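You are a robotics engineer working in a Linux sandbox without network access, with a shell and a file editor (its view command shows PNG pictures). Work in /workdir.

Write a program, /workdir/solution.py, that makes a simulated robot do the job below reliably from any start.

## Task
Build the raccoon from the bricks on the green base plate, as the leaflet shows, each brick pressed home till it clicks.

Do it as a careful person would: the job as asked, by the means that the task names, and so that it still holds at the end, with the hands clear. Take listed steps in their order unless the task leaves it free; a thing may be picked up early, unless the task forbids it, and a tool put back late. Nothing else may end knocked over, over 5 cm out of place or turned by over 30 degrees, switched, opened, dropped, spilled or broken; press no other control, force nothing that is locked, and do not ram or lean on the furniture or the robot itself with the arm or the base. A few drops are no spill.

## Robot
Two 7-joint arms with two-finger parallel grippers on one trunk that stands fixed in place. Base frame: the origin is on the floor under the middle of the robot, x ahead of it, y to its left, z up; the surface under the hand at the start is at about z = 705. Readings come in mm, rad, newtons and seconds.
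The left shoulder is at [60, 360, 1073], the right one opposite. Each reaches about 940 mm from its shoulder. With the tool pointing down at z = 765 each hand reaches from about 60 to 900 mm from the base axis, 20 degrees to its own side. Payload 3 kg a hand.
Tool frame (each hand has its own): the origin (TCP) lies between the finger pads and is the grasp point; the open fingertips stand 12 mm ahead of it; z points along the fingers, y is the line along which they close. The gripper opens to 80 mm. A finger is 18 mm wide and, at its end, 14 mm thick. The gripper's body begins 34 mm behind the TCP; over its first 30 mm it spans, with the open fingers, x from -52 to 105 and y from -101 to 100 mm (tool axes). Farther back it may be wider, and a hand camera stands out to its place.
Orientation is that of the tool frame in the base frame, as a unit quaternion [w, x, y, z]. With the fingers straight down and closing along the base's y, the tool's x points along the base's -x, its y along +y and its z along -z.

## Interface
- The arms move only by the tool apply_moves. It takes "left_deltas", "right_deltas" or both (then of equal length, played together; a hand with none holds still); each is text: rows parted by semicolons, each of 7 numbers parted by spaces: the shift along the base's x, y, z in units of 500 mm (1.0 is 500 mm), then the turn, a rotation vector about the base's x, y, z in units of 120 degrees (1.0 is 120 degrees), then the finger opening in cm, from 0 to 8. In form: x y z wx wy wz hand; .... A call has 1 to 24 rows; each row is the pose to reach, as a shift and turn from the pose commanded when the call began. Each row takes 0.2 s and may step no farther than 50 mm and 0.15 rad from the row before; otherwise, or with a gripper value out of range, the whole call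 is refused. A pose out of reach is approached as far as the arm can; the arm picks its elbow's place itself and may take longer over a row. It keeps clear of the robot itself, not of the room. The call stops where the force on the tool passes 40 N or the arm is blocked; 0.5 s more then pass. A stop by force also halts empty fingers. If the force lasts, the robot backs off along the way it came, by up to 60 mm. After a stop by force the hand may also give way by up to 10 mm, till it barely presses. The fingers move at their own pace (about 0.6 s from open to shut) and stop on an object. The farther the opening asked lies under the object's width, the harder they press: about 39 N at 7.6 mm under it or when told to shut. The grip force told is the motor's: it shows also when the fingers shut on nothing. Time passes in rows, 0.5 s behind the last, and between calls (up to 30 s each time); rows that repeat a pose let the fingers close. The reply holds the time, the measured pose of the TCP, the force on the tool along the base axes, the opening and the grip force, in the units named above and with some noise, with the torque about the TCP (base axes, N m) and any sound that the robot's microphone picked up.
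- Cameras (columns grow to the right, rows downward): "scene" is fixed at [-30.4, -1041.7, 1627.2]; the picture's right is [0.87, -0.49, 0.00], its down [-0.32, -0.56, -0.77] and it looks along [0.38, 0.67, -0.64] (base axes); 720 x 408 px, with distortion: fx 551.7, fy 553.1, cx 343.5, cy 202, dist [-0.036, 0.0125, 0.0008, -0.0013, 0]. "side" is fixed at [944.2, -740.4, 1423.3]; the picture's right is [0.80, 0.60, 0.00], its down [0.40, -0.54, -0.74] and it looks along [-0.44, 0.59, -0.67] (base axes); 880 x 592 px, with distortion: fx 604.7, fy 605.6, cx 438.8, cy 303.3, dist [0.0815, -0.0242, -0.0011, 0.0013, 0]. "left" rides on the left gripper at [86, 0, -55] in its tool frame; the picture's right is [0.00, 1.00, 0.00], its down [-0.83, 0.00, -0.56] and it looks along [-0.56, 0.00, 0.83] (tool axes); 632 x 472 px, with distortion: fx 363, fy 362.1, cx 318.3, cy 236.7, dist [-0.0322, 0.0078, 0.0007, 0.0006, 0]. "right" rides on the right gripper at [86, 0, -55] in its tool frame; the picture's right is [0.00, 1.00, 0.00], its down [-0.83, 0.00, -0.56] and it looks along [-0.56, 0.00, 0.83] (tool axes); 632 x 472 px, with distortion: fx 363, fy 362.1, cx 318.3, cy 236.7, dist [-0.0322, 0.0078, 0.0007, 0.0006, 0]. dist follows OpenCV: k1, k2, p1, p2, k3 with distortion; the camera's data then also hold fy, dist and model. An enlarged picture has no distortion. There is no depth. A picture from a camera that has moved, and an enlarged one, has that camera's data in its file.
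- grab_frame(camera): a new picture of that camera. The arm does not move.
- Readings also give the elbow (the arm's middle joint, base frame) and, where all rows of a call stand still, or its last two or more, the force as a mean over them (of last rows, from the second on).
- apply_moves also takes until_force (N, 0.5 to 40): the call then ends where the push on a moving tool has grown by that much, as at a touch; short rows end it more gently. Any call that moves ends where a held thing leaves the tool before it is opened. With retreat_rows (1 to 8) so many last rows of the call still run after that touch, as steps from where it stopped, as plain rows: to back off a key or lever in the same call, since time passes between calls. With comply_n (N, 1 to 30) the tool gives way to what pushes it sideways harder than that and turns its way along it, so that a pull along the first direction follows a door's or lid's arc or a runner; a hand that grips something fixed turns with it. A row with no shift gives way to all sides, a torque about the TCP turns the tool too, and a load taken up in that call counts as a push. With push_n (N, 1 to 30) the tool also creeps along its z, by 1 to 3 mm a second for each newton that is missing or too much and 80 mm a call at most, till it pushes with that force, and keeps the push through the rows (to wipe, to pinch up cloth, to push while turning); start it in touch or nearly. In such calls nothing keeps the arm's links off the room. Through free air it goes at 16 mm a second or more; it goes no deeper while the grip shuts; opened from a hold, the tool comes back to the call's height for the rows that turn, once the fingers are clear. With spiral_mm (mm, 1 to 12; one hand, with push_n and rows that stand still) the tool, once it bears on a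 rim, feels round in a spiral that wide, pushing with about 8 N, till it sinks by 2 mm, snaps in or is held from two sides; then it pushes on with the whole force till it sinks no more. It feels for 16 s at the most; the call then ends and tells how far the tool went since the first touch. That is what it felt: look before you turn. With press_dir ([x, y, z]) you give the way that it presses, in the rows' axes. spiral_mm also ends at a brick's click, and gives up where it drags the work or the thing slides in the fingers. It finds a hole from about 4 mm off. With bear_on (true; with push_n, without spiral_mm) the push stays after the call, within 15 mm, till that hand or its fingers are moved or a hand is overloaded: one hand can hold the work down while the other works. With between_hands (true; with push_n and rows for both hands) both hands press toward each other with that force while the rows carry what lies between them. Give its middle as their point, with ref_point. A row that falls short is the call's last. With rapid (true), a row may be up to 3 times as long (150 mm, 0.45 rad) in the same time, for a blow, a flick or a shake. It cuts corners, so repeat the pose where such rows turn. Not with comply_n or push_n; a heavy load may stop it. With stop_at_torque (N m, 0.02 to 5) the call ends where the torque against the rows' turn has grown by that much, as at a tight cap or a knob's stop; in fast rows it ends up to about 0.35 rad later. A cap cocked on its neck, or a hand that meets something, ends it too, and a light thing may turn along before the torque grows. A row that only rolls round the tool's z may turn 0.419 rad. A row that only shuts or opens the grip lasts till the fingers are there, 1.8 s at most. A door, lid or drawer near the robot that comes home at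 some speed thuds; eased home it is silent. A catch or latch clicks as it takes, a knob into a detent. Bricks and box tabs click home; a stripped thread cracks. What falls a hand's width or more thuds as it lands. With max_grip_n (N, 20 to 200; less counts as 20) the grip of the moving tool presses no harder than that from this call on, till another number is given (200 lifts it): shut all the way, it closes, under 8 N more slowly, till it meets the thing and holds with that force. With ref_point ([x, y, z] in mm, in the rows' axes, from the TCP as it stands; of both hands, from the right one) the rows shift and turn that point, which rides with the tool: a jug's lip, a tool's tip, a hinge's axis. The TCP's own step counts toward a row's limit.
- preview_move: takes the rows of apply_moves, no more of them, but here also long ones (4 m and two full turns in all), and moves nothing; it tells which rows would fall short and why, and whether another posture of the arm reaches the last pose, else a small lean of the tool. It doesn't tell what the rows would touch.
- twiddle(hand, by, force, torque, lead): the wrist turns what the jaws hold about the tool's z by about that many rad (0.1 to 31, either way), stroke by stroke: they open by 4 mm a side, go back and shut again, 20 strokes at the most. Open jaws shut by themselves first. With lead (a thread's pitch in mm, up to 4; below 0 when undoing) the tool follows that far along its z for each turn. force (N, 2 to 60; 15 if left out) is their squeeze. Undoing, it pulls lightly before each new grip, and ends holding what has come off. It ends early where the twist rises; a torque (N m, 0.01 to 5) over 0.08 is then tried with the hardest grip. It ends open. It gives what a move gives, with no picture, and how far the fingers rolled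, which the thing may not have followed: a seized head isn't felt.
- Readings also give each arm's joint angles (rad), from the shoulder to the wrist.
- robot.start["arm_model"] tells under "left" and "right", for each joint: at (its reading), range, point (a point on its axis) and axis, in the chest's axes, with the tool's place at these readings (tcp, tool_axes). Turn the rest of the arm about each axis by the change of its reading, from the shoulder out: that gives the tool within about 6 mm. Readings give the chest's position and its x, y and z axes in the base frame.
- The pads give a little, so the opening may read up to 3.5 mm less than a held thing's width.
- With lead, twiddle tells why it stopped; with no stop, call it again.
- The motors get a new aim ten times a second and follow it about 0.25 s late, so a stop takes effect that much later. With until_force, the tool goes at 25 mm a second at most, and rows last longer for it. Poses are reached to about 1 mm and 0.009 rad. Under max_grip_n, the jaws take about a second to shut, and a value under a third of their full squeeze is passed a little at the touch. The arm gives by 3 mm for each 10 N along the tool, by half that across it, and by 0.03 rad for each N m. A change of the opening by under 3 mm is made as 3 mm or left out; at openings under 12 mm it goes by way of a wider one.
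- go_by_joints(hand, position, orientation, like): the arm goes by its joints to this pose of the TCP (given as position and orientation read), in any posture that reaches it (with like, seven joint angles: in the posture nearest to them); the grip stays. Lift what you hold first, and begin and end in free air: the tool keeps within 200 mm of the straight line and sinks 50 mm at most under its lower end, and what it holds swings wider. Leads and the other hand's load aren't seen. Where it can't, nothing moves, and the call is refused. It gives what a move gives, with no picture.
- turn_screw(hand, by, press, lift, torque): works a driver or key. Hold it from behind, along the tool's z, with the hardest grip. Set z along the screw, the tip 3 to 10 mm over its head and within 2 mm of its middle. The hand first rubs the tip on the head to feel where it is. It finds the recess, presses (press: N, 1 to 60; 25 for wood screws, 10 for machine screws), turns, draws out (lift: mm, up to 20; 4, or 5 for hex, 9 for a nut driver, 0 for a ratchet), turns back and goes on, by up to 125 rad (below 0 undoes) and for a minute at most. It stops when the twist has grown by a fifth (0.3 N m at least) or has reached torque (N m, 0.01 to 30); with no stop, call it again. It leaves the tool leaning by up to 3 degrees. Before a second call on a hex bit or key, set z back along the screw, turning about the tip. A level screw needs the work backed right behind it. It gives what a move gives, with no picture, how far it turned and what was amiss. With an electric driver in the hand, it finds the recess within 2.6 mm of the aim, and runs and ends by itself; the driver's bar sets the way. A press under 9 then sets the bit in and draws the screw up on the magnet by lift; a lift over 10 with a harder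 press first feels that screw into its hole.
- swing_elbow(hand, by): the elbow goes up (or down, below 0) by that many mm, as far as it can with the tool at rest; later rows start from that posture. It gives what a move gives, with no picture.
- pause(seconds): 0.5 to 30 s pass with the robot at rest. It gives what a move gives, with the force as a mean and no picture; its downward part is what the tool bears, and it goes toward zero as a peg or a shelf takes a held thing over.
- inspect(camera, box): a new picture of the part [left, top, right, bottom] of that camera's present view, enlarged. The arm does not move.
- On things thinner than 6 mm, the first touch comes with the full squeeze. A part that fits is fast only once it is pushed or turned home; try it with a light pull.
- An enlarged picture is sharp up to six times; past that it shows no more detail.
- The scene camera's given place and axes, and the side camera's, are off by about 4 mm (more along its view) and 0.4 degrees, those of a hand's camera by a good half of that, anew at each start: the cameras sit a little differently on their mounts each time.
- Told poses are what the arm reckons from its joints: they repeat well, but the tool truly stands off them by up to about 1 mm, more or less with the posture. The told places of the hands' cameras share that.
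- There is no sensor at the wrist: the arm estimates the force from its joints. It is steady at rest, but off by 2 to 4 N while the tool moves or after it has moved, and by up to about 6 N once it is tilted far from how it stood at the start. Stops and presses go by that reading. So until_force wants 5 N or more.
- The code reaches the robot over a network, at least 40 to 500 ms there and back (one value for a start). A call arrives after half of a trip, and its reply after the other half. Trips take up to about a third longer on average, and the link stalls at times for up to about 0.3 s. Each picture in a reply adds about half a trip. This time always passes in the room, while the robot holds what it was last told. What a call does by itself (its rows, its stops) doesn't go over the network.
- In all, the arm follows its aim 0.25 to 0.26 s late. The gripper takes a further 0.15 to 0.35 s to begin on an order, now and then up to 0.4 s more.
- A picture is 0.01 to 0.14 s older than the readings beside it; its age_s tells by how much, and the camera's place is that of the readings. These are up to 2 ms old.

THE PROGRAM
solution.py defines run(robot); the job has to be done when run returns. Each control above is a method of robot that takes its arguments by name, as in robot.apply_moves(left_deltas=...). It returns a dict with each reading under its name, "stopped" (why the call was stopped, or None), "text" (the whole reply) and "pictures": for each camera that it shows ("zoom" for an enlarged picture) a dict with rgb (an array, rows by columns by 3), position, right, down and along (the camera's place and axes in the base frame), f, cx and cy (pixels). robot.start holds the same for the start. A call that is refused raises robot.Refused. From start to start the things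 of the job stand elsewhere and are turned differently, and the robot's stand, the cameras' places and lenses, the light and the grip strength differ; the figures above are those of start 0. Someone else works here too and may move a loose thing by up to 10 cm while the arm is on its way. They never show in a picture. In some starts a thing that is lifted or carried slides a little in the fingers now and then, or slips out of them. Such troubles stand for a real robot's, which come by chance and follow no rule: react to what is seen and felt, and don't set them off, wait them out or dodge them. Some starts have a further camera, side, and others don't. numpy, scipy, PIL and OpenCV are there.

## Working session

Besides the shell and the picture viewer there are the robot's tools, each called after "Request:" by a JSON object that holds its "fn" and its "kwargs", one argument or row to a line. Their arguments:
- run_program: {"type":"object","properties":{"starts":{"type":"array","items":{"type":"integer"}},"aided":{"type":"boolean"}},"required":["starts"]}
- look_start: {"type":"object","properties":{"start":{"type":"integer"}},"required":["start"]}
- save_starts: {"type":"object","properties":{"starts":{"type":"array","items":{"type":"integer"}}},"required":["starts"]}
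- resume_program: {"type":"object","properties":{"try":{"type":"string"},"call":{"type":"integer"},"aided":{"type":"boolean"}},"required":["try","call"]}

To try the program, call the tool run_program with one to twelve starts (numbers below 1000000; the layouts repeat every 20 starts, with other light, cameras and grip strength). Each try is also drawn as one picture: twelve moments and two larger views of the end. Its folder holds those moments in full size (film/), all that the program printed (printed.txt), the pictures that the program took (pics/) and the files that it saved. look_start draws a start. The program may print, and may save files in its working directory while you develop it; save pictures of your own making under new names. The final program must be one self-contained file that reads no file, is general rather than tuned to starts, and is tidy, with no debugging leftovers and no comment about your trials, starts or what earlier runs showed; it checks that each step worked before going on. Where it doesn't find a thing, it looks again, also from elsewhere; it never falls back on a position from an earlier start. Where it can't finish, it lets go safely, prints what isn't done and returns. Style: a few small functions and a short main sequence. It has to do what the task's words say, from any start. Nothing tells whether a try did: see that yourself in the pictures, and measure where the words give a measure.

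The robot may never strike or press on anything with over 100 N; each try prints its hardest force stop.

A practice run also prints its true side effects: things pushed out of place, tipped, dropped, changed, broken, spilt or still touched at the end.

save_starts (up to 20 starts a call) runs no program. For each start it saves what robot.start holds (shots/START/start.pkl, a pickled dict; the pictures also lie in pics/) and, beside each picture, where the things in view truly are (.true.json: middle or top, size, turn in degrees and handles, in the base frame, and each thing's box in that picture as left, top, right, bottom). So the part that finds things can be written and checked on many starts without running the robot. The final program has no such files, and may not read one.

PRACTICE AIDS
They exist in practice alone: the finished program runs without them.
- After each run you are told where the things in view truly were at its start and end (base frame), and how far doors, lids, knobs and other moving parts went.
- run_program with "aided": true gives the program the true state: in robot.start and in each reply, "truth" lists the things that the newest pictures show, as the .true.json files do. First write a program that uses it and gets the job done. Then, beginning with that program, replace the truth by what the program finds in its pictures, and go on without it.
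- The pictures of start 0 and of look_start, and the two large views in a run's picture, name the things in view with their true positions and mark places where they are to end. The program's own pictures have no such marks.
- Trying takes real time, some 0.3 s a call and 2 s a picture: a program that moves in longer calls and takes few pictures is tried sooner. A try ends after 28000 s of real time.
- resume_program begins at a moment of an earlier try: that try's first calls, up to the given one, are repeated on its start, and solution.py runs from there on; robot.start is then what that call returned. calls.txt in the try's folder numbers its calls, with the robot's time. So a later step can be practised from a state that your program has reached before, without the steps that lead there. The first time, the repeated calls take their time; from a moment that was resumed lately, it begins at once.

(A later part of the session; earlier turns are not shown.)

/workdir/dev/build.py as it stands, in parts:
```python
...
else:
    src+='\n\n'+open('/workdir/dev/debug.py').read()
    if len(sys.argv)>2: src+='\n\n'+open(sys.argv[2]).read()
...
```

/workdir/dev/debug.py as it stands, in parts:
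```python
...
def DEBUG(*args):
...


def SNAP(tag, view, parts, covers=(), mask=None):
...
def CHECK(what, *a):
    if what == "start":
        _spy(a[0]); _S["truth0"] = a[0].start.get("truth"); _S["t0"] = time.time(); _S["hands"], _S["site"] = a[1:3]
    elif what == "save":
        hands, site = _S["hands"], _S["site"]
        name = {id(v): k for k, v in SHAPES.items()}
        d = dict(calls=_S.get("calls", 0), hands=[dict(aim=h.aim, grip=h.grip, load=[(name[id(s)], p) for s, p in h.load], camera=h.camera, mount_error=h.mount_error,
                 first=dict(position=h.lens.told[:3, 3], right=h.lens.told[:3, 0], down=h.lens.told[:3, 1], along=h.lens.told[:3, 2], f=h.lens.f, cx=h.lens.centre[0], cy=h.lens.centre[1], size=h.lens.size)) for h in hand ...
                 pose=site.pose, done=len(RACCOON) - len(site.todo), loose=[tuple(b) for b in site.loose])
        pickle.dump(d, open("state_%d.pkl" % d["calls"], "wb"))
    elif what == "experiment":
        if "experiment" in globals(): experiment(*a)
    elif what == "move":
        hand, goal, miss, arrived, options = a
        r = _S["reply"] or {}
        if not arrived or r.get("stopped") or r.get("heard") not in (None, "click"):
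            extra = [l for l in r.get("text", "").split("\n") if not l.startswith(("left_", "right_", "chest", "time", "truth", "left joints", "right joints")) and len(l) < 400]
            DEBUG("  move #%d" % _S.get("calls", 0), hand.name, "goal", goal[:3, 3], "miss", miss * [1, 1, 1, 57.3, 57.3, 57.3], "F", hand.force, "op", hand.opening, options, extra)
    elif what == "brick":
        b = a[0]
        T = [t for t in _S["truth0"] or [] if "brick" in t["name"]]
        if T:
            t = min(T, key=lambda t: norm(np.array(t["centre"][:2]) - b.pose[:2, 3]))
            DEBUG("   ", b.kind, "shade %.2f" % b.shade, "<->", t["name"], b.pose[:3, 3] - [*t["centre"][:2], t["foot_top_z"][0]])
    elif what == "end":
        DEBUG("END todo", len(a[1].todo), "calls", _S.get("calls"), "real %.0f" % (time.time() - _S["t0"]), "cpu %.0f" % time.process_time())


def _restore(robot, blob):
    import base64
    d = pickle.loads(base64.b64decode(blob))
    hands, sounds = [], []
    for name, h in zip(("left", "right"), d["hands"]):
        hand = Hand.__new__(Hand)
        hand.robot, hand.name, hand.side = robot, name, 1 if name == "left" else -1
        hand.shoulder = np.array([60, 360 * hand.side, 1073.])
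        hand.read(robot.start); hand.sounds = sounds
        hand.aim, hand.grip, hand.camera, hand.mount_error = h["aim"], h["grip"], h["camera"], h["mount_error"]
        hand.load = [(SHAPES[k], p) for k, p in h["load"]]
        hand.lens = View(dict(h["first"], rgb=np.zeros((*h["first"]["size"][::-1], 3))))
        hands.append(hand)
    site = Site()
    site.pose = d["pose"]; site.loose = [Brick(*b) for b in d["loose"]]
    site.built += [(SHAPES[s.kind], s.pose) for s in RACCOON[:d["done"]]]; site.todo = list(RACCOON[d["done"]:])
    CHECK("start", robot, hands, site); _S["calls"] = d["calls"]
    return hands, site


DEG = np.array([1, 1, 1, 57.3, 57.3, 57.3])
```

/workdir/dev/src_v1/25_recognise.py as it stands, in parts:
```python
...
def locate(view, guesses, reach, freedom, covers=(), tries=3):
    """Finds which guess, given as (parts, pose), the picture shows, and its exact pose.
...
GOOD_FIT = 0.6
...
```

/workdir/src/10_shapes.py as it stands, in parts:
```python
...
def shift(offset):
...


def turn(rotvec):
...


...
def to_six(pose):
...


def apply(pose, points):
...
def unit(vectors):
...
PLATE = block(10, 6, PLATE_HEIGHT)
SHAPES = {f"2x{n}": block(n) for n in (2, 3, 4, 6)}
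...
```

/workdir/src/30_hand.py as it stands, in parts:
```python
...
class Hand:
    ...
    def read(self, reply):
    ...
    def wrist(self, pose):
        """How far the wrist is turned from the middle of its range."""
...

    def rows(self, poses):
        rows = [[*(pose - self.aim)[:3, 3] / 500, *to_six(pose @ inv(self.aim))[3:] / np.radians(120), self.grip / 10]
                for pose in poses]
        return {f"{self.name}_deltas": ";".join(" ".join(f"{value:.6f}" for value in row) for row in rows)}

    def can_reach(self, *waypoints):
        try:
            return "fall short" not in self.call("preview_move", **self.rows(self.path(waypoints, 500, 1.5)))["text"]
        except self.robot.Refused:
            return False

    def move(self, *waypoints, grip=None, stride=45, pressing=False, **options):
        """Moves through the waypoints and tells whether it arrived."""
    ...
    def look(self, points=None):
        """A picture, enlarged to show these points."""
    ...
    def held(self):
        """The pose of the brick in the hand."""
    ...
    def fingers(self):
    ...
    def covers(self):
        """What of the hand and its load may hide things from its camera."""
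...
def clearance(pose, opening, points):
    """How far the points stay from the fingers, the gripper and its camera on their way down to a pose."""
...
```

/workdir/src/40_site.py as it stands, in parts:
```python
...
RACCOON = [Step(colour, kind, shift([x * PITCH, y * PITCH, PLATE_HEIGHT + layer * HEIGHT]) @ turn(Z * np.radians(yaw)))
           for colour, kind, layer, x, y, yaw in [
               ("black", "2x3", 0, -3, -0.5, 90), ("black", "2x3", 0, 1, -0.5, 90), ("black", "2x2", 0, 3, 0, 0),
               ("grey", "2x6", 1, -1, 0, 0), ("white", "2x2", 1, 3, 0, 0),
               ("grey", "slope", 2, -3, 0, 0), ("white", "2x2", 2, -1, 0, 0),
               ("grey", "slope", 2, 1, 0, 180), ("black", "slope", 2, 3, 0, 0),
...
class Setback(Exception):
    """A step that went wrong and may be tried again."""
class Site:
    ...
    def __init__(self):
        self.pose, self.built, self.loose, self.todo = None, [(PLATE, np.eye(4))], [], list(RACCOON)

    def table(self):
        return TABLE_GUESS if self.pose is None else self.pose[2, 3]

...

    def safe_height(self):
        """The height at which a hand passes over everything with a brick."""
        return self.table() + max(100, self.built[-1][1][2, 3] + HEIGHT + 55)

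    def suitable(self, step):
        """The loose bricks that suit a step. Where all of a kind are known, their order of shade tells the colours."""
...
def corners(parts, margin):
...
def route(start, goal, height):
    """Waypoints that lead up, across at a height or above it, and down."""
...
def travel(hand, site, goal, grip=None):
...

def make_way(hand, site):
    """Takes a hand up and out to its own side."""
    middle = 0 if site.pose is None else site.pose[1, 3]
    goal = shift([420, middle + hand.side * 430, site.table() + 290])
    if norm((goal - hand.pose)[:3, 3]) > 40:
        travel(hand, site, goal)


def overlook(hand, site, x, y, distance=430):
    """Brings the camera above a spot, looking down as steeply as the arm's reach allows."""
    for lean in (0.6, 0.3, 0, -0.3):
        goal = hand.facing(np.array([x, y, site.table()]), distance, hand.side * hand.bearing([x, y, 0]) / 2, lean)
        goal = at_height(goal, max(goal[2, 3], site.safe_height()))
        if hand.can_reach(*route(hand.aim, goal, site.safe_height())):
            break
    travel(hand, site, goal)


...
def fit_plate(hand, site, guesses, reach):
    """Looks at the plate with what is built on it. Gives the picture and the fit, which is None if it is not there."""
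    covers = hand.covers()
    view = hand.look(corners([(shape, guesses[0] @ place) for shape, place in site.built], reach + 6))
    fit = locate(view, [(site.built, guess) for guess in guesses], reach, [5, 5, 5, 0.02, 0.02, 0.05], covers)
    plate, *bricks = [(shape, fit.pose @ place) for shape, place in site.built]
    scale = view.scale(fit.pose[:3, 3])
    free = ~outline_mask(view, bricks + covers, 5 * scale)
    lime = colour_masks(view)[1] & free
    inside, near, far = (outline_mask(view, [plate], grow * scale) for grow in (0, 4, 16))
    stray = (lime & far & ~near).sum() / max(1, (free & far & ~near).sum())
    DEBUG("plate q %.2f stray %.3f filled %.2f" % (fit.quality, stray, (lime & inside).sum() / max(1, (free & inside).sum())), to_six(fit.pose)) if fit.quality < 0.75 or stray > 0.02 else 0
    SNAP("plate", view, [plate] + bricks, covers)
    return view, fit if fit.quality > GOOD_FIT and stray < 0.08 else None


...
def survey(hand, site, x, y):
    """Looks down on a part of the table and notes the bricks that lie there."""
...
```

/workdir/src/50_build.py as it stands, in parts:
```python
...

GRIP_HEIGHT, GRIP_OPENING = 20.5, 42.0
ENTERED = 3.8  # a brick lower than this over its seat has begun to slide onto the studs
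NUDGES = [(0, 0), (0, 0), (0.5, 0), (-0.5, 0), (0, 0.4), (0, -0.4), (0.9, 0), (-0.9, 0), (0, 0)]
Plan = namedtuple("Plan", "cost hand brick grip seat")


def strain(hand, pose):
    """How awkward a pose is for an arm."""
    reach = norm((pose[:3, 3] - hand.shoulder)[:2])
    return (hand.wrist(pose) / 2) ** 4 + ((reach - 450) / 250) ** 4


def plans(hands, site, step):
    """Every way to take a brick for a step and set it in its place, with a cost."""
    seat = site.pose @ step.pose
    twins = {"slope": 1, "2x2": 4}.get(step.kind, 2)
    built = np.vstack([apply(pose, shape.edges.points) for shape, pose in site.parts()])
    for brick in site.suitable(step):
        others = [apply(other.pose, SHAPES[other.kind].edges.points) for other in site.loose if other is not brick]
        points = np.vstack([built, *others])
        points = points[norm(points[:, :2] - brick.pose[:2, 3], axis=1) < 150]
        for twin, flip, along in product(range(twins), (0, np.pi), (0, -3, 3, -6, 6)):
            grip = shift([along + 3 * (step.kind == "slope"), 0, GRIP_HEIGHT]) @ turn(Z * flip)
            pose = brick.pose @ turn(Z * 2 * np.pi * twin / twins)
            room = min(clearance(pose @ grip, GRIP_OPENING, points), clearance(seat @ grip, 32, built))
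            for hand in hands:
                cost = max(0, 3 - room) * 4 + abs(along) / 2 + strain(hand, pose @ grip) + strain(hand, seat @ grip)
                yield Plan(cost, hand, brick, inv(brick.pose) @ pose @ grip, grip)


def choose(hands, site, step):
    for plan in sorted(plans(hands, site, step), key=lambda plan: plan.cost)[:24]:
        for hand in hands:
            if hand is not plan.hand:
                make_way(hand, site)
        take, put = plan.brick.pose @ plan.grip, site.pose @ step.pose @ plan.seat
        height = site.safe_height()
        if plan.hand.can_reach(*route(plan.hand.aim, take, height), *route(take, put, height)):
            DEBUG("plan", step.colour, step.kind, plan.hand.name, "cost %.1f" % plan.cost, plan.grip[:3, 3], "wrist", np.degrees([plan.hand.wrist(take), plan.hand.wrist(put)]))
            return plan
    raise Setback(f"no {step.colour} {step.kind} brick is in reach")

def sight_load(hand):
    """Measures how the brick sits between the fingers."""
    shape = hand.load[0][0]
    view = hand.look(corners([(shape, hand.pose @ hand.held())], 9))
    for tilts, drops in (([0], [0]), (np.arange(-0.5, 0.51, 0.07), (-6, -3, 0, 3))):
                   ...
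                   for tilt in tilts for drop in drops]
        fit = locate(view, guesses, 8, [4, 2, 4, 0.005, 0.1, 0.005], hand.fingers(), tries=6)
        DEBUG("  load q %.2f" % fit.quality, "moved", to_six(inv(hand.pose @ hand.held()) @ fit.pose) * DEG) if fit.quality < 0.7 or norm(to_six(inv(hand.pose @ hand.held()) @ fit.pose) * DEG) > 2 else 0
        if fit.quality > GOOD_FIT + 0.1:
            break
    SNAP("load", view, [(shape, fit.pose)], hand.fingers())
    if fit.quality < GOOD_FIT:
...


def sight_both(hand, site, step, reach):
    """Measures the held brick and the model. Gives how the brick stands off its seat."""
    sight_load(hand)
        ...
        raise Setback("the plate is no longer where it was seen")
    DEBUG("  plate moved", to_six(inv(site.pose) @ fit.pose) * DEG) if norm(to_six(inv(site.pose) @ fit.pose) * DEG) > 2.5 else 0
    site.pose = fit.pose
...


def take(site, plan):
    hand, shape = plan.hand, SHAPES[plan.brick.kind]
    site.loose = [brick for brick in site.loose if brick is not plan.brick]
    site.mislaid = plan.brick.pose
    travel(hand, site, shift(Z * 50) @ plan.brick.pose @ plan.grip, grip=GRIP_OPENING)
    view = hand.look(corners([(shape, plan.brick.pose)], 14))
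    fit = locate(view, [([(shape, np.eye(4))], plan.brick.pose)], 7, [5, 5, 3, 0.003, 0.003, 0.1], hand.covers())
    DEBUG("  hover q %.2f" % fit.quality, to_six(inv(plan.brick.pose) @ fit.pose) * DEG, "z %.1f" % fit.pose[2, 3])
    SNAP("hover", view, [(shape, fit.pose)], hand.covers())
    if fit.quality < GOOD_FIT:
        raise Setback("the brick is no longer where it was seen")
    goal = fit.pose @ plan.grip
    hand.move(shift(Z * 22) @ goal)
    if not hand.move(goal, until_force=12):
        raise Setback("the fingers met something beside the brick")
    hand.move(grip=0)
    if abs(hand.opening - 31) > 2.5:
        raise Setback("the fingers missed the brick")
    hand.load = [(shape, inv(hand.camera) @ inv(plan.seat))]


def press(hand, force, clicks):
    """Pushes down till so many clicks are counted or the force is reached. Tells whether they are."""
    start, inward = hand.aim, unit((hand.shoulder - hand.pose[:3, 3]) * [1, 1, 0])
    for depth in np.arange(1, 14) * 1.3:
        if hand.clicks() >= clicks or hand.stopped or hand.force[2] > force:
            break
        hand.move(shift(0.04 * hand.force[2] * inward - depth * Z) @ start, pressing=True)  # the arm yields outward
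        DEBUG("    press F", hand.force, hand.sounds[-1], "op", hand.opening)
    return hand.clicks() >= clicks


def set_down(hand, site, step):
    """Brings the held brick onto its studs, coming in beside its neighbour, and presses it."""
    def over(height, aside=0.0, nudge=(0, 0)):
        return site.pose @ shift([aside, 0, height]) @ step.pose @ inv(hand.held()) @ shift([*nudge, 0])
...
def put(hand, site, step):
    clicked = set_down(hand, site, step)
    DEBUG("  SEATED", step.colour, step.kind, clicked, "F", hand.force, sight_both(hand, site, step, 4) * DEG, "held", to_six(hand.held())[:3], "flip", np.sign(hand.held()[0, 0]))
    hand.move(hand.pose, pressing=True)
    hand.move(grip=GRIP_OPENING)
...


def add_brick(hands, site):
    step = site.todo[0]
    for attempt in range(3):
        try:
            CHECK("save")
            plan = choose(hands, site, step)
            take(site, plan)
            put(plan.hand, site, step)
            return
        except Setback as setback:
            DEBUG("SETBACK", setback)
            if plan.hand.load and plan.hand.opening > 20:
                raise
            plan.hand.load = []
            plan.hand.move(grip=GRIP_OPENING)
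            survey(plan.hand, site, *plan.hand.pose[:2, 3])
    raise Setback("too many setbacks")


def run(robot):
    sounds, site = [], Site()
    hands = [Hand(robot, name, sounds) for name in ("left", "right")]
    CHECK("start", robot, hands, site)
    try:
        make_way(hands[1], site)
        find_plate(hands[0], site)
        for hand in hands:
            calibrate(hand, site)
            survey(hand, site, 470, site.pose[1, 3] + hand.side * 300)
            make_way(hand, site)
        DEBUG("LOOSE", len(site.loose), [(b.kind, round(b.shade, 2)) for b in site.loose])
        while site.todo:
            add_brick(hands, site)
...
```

```bash
cd /workdir
python3 - <<'E'
p='src/30_hand.py'; s=open(p).read()
old=s[s.index('    def rows(self, poses):'):s.index('    def can_reach')]
new='''    def rows(self, poses):
        rows, last = [], np.zeros(3)
        for pose in poses:
            short = to_six(pose @ inv(self.aim))[3:]
            last = min(short, short - 2 * np.pi * unit(short), key=lambda rotvec: norm(rotvec - last))
            rows.append([*(pose - self.aim)[:3, 3] / 500, *last / np.radians(120), self.grip / 10])
        return {f"{self.name}_deltas": ";".join(" ".join(f"{value:.6f}" for value in row) for row in rows)}

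'''
s=s.replace(old,new)
open(p,'w').write(s)

p='src/40_site.py'; s=open(p).read()
old=s[s.index('def make_way'):s.index('def overlook')]
new='''def make_way(hand, site, *places):
    """Takes a hand up and out to its own side, away from the plate and from these places."""
    inner = max(hand.side * pose[1, 3] for pose in (np.eye(4) if site.pose is None else site.pose, *places))
    goal = shift([420, hand.side * min(inner + 430, 700), site.table() + 290])
    if norm((goal - hand.pose)[:3, 3]) > 40:
        travel(hand, site, goal)


'''
s=s.replace(old,new)
s=s.replace('''        self.pose, self.built, self.loose, self.todo = None, [(PLATE, np.eye(4))], [], list(RACCOON)
''','''        self.pose, self.built, self.loose, self.todo = None, [(PLATE, np.eye(4))], [], list(RACCOON)
        self.spots = []  # where bricks have lain flat
        self.bumps = []  # where the fingers met something
''')
s=s.replace('''    def safe_height(self):''','''    def obstacles(self, near, but=None):
        """Points on what stands near a pose."""
        parts = self.parts() + [(SHAPES[brick.kind], brick.pose) for brick in self.loose if brick is not but]
        points = np.vstack([apply(pose, shape.edges.points) for shape, pose in parts] + self.bumps)
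        return points[norm(points[:, :2] - near[:2, 3], axis=1) < 160]

    def safe_height(self):''')
open(p,'w').write(s)

p='src/50_build.py'; s=open(p).read()
old=s[s.index('GRIP_HEIGHT, GRIP_OPENING'):s.index('def sight_load')]
new='''GRIP_HEIGHT, GRIP_OPENING = 20.5, 42.0
ENTERED = 3.8  # a brick lower than this over its seat has begun to slide onto the studs
NUDGES = [(0, 0), (0, 0), (0.5, 0), (-0.5, 0), (0, 0.4), (0, -0.4), (0.9, 0), (-0.9, 0), (0, 0)]
Plan = namedtuple("Plan", "cost hand brick grip opening goal")  # grip: the hand's pose on the brick


def strain(hand, pose):
    """How awkward a pose is for an arm."""
    reach = norm((pose[:3, 3] - hand.shoulder)[:2])
    return (hand.wrist(pose) / 2) ** 4 + ((reach - 450) / 250) ** 4


def plans(hands, site, step):
    """Every way to take a brick for a step and set it in its place, with a cost."""
    seat = site.pose @ step.pose
    twins = {"slope": 1, "2x2": 4}.get(step.kind, 2)
    built = site.obstacles(seat)
    for brick in site.suitable(step):
        points = site.obstacles(brick.pose, brick)
        for twin, flip, along, opening in product(range(twins), (0, np.pi), (0, -3, 3, -6, 6), (GRIP_OPENING, 37)):
            goal = seat @ turn(Z * 2 * np.pi * twin / twins)
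            for quarter in range(1 + (step.kind == "2x2")):
                grip = turn(Z * quarter * np.pi / 2) @ shift([along + 3 * (step.kind == "slope"), 0, GRIP_HEIGHT]) @ turn(Z * flip)
                room = min(clearance(brick.pose @ grip, opening, points), clearance(goal @ grip, 32, built))
                for hand in hands * int(room > 0.5):
                    cost = max(0, 3 - room) * 2 + abs(along) / 2 + (GRIP_OPENING - opening) / 2
                    yield Plan(cost + strain(hand, brick.pose @ grip) + strain(hand, goal @ grip), hand, brick, grip, opening, goal)


def free_spots(site, brick):
    """The roomiest places between those where bricks have lain on one level."""
    spots = np.array([(a + b) / 2 for a, b in product(site.spots, repeat=2) if norm(a - b) < 200 and abs(a[2] - b[2]) < 3.5])
    others = np.vstack([corners(site.parts(), 0)] + [corners([(SHAPES[b.kind], b.pose)], 0) for b in site.loose])
    room = norm(spots[:, None, :2] - others[:, :2], axis=2).min(1)
    return spots[np.argsort(norm(spots - brick.pose[:3, 3], axis=1) / 10 - np.minimum(room, 60))[:3]]


def side_plans(hands, site, brick):
    """Every way to lift a brick out of a tight place, if need be by its upper edge, and lay it down elsewhere."""
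    shape, points = SHAPES[brick.kind], site.obstacles(brick.pose, brick)
    for spot in free_spots(site, brick):
        around = site.obstacles(shift(spot), brick)
        for quarter, along, height, spare in product(range(4), np.linspace(-1, 1, 5), (GRIP_HEIGHT, 24, 27.5), (10, 5)):
            length, width = shape.size[[quarter % 2, 1 - quarter % 2]]
            if width > 66 or brick.kind == "slope" and quarter % 2:
                continue
            grip = shift(X * 6 * (brick.kind == "slope")) @ turn(Z * quarter * np.pi / 2) @ shift([along * (length / 2 - 8), 0, height])
            room = clearance(brick.pose @ grip, width + spare, points)
            cost = max(0, 2 - room) * 4 + abs(along) + (height - GRIP_HEIGHT) / 3 + (10 - spare) / 3
            for yaw in np.arange(4) * np.pi / 2 if room > -3 else ():
                goal = shift(spot) @ turn(Z * yaw)
                tight = max(0, 6 - min(clearance(goal @ grip, width + spare, around), clearance(goal @ shift(Z * GRIP_HEIGHT), GRIP_OPENING, around)))
                for hand in hands:
                    yield Plan(cost + tight + strain(hand, brick.pose @ grip) + strain(hand, goal @ grip), hand, brick, grip, width + spare, goal)


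def choose(hands, site, options):
    """The cheapest plan that the arms can carry out, or None."""
    refused = []
    for plan in sorted(options, key=lambda plan: plan.cost):
        take, put = plan.brick.pose @ plan.grip, plan.goal @ plan.grip
        outline = np.r_[plan.hand.side * 100, take[:3, 3] / 20, take[:2, 0] * 5, put[:3, 3] / 20, put[:2, 0] * 5]
        if len(refused) > 15 or any(norm(outline - other) < 2 for other in refused):
            continue
        for hand in hands:
            if hand is not plan.hand:
                make_way(hand, site, take, put)
        height = site.safe_height()
        if plan.hand.can_reach(*route(plan.hand.aim, take, height), *route(take, put, height)):
            DEBUG("plan", plan.brick.kind, plan.hand.name, "cost %.1f" % plan.cost, plan.grip[:3, 3], plan.opening, "wrist", np.degrees([plan.hand.wrist(take), plan.hand.wrist(put)]), "refused", len(refused))
            return plan
        refused.append(outline)


'''
s=s.replace(old,new)
s=s.replace('def sight_load(hand):','def sight_load(hand, site):').replace('sight_load(hand)\n','sight_load(hand, site)\n')
s=s.replace('[4, 2, 4, 0.005, 0.1, 0.005], hand.fingers(), tries=6)','[4, 2, 4, 0.005, 0.1, 0.005], hand.fingers() + site.parts(), tries=6)')
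s=s.replace('SNAP("load", view, [(shape, fit.pose)], hand.fingers())','SNAP("load", view, [(shape, fit.pose)], hand.fingers() + site.parts())')
old=s[s.index('def take('):s.index('def press(')]
new='''def take(site, plan):
    hand, shape = plan.hand, SHAPES[plan.brick.kind]
    site.loose = [brick for brick in site.loose if brick is not plan.brick]
    travel(hand, site, plan.brick.pose @ plan.grip @ shift(Z * 50), grip=plan.opening)
    view = hand.look(corners([(shape, plan.brick.pose)], 14))
    fit = locate(view, [([(shape, np.eye(4))], plan.brick.pose)], 7, [5, 5, 3, 0.003, 0.003, 0.1], hand.covers())
    DEBUG("  hover q %.2f" % fit.quality, to_six(inv(plan.brick.pose) @ fit.pose) * DEG, "z %.1f" % fit.pose[2, 3])
    SNAP("hover", view, [(shape, fit.pose)], hand.covers())
    if fit.quality < GOOD_FIT:
        raise Setback("the brick is no longer where it was seen")
    goal = fit.pose @ plan.grip
    hand.move(goal @ shift(Z * 22))
    if not hand.move(goal, until_force=12):
        tips = product((-6, 0, 6), np.outer((-1, 1), plan.opening / 2 + np.array([4, 8, 12])).ravel(), [-11.5])
        site.bumps.append(apply(hand.pose, list(tips)))
        raise Setback("the fingers met something beside the brick")
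    hand.move(grip=0)
    if abs(hand.opening + 0.8 - abs(plan.grip[:3, 1]) @ shape.size) > 2.5:
        raise Setback("the fingers missed the brick")
    hand.load, site.bumps = [(shape, inv(hand.camera) @ inv(plan.grip))], []


def set_aside(site, plan):
    """Lays the held brick down at the plan's goal."""
    hand = plan.hand
    travel(hand, site, shift(Z * 30) @ plan.goal @ plan.grip)
    sight_load(hand, site)
    hand.move(shift(Z * -6) @ plan.goal @ inv(hand.held()), until_force=6)
    site.loose.append(plan.brick._replace(pose=plan.goal))
    hand.move(grip=plan.opening)
    hand.load = []
    hand.move(hand.aim @ shift(Z * 40))


'''
s=s.replace(old,new)
old=s[s.index('def add_brick'):s.index('def run(')]
new='''def add_brick(hands, site):
    step = site.todo[0]
    for attempt in range(5):
        CHECK("save")
        plan = choose(hands, site, plans(hands, site, step))
        aside = plan is None
        if aside:
            plan = choose(hands, site, [p for brick in site.suitable(step) for p in side_plans(hands, site, brick)])
            if plan is None:
                raise Setback(f"no {step.colour} {step.kind} brick is in reach")
        try:
            take(site, plan)
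            if aside:
                set_aside(site, plan)
                continue
            if abs((plan.goal[:3, 0] @ (site.pose @ step.pose)[:3, 0]) - 1) > 0.1:
                twin = inv(plan.goal) @ site.pose @ step.pose
                plan.hand.load = [(plan.hand.load[0][0], plan.hand.load[0][1] @ twin)]
            put(plan.hand, site, step)
            return
        except Setback as setback:
            DEBUG("SETBACK", setback)
            if plan.hand.load and plan.hand.opening > 20:
                raise
            plan.hand.load = []
            plan.hand.move(grip=GRIP_OPENING)
            survey(plan.hand, site, *plan.hand.pose[:2, 3])
    raise Setback("too many setbacks")


'''
s=s.replace(old,new)
s=s.replace('''        DEBUG("LOOSE", len(site.loose), [(b.kind, round(b.shade, 2)) for b in site.loose])
''','''        DEBUG("LOOSE", len(site.loose), " ".join("%s:%.2f" % (b.kind, b.shade) for b in site.loose))
        site.spots = [brick.pose[:3, 3] for brick in site.loose]
''')
s=s.replace('''    DEBUG("  SEATED", step.colour, step.kind, clicked, "F", hand.force, sight_both(hand, site, step, 4) * DEG, "held", to_six(hand.held())[:3], "flip", np.sign(hand.held()[0, 0]))
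''','''    DEBUG("  SEATED", step.colour, step.kind, clicked, "F", hand.force, "held", to_six(hand.held())[:3], "flip", np.sign(hand.held()[0, 0]))
''')
s=s.replace("norm(to_six(inv(site.pose) @ fit.pose) * DEG) > 2.5","norm(to_six(inv(site.pose) @ fit.pose) * DEG) > 5")
open(p,'w').write(s)
p='dev/debug.py'; s=open(p).read()
s=s.replace('loose=[tuple(b) for b in site.loose])','loose=[tuple(b) for b in site.loose], spots=site.spots, bumps=site.bumps)')
s=s.replace('''    site.pose = d["pose"];''','''    site.spots, site.bumps = d.get("spots", [b[1][:3, 3] for b in d["loose"]]), d.get("bumps", [])
    site.pose = d["pose"];''')
open(p,'w').write(s)
p='src/40_site.py'; s=open(p).read()
s=s.replace("if fit.quality < 0.75 or stray > 0.02","if fit.quality < 0.7 or stray > 0.02")
open(p,'w').write(s)
E
cat > dev/logs.sh <<'E'
#!/bin/bash
# usage: logs.sh runprefix  -> unusual lines
for d in /workdir/runs/$1_start*; do echo "== $(basename $d)"; grep -E 'SETBACK|HARD|END|move #|heard in|plate q|load q|plate moved|PROBE.*\((0\.|-|0, 0\.|0, -)|PROBE.* [4-9]\.[0-9]+ .*\] F|refused [1-9]|LOOSE ([0-9]|1[0-35-9]) |calibrate \w+ [0-3]|worst ([4-9]|[0-9][0-9])|NOTE' $d/log.txt | cut -c1-${2:-230}; done
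E
chmod +x dev/logs.sh; python3 dev/build.py dev
```

```text
dev 987 lines; longest 223
```

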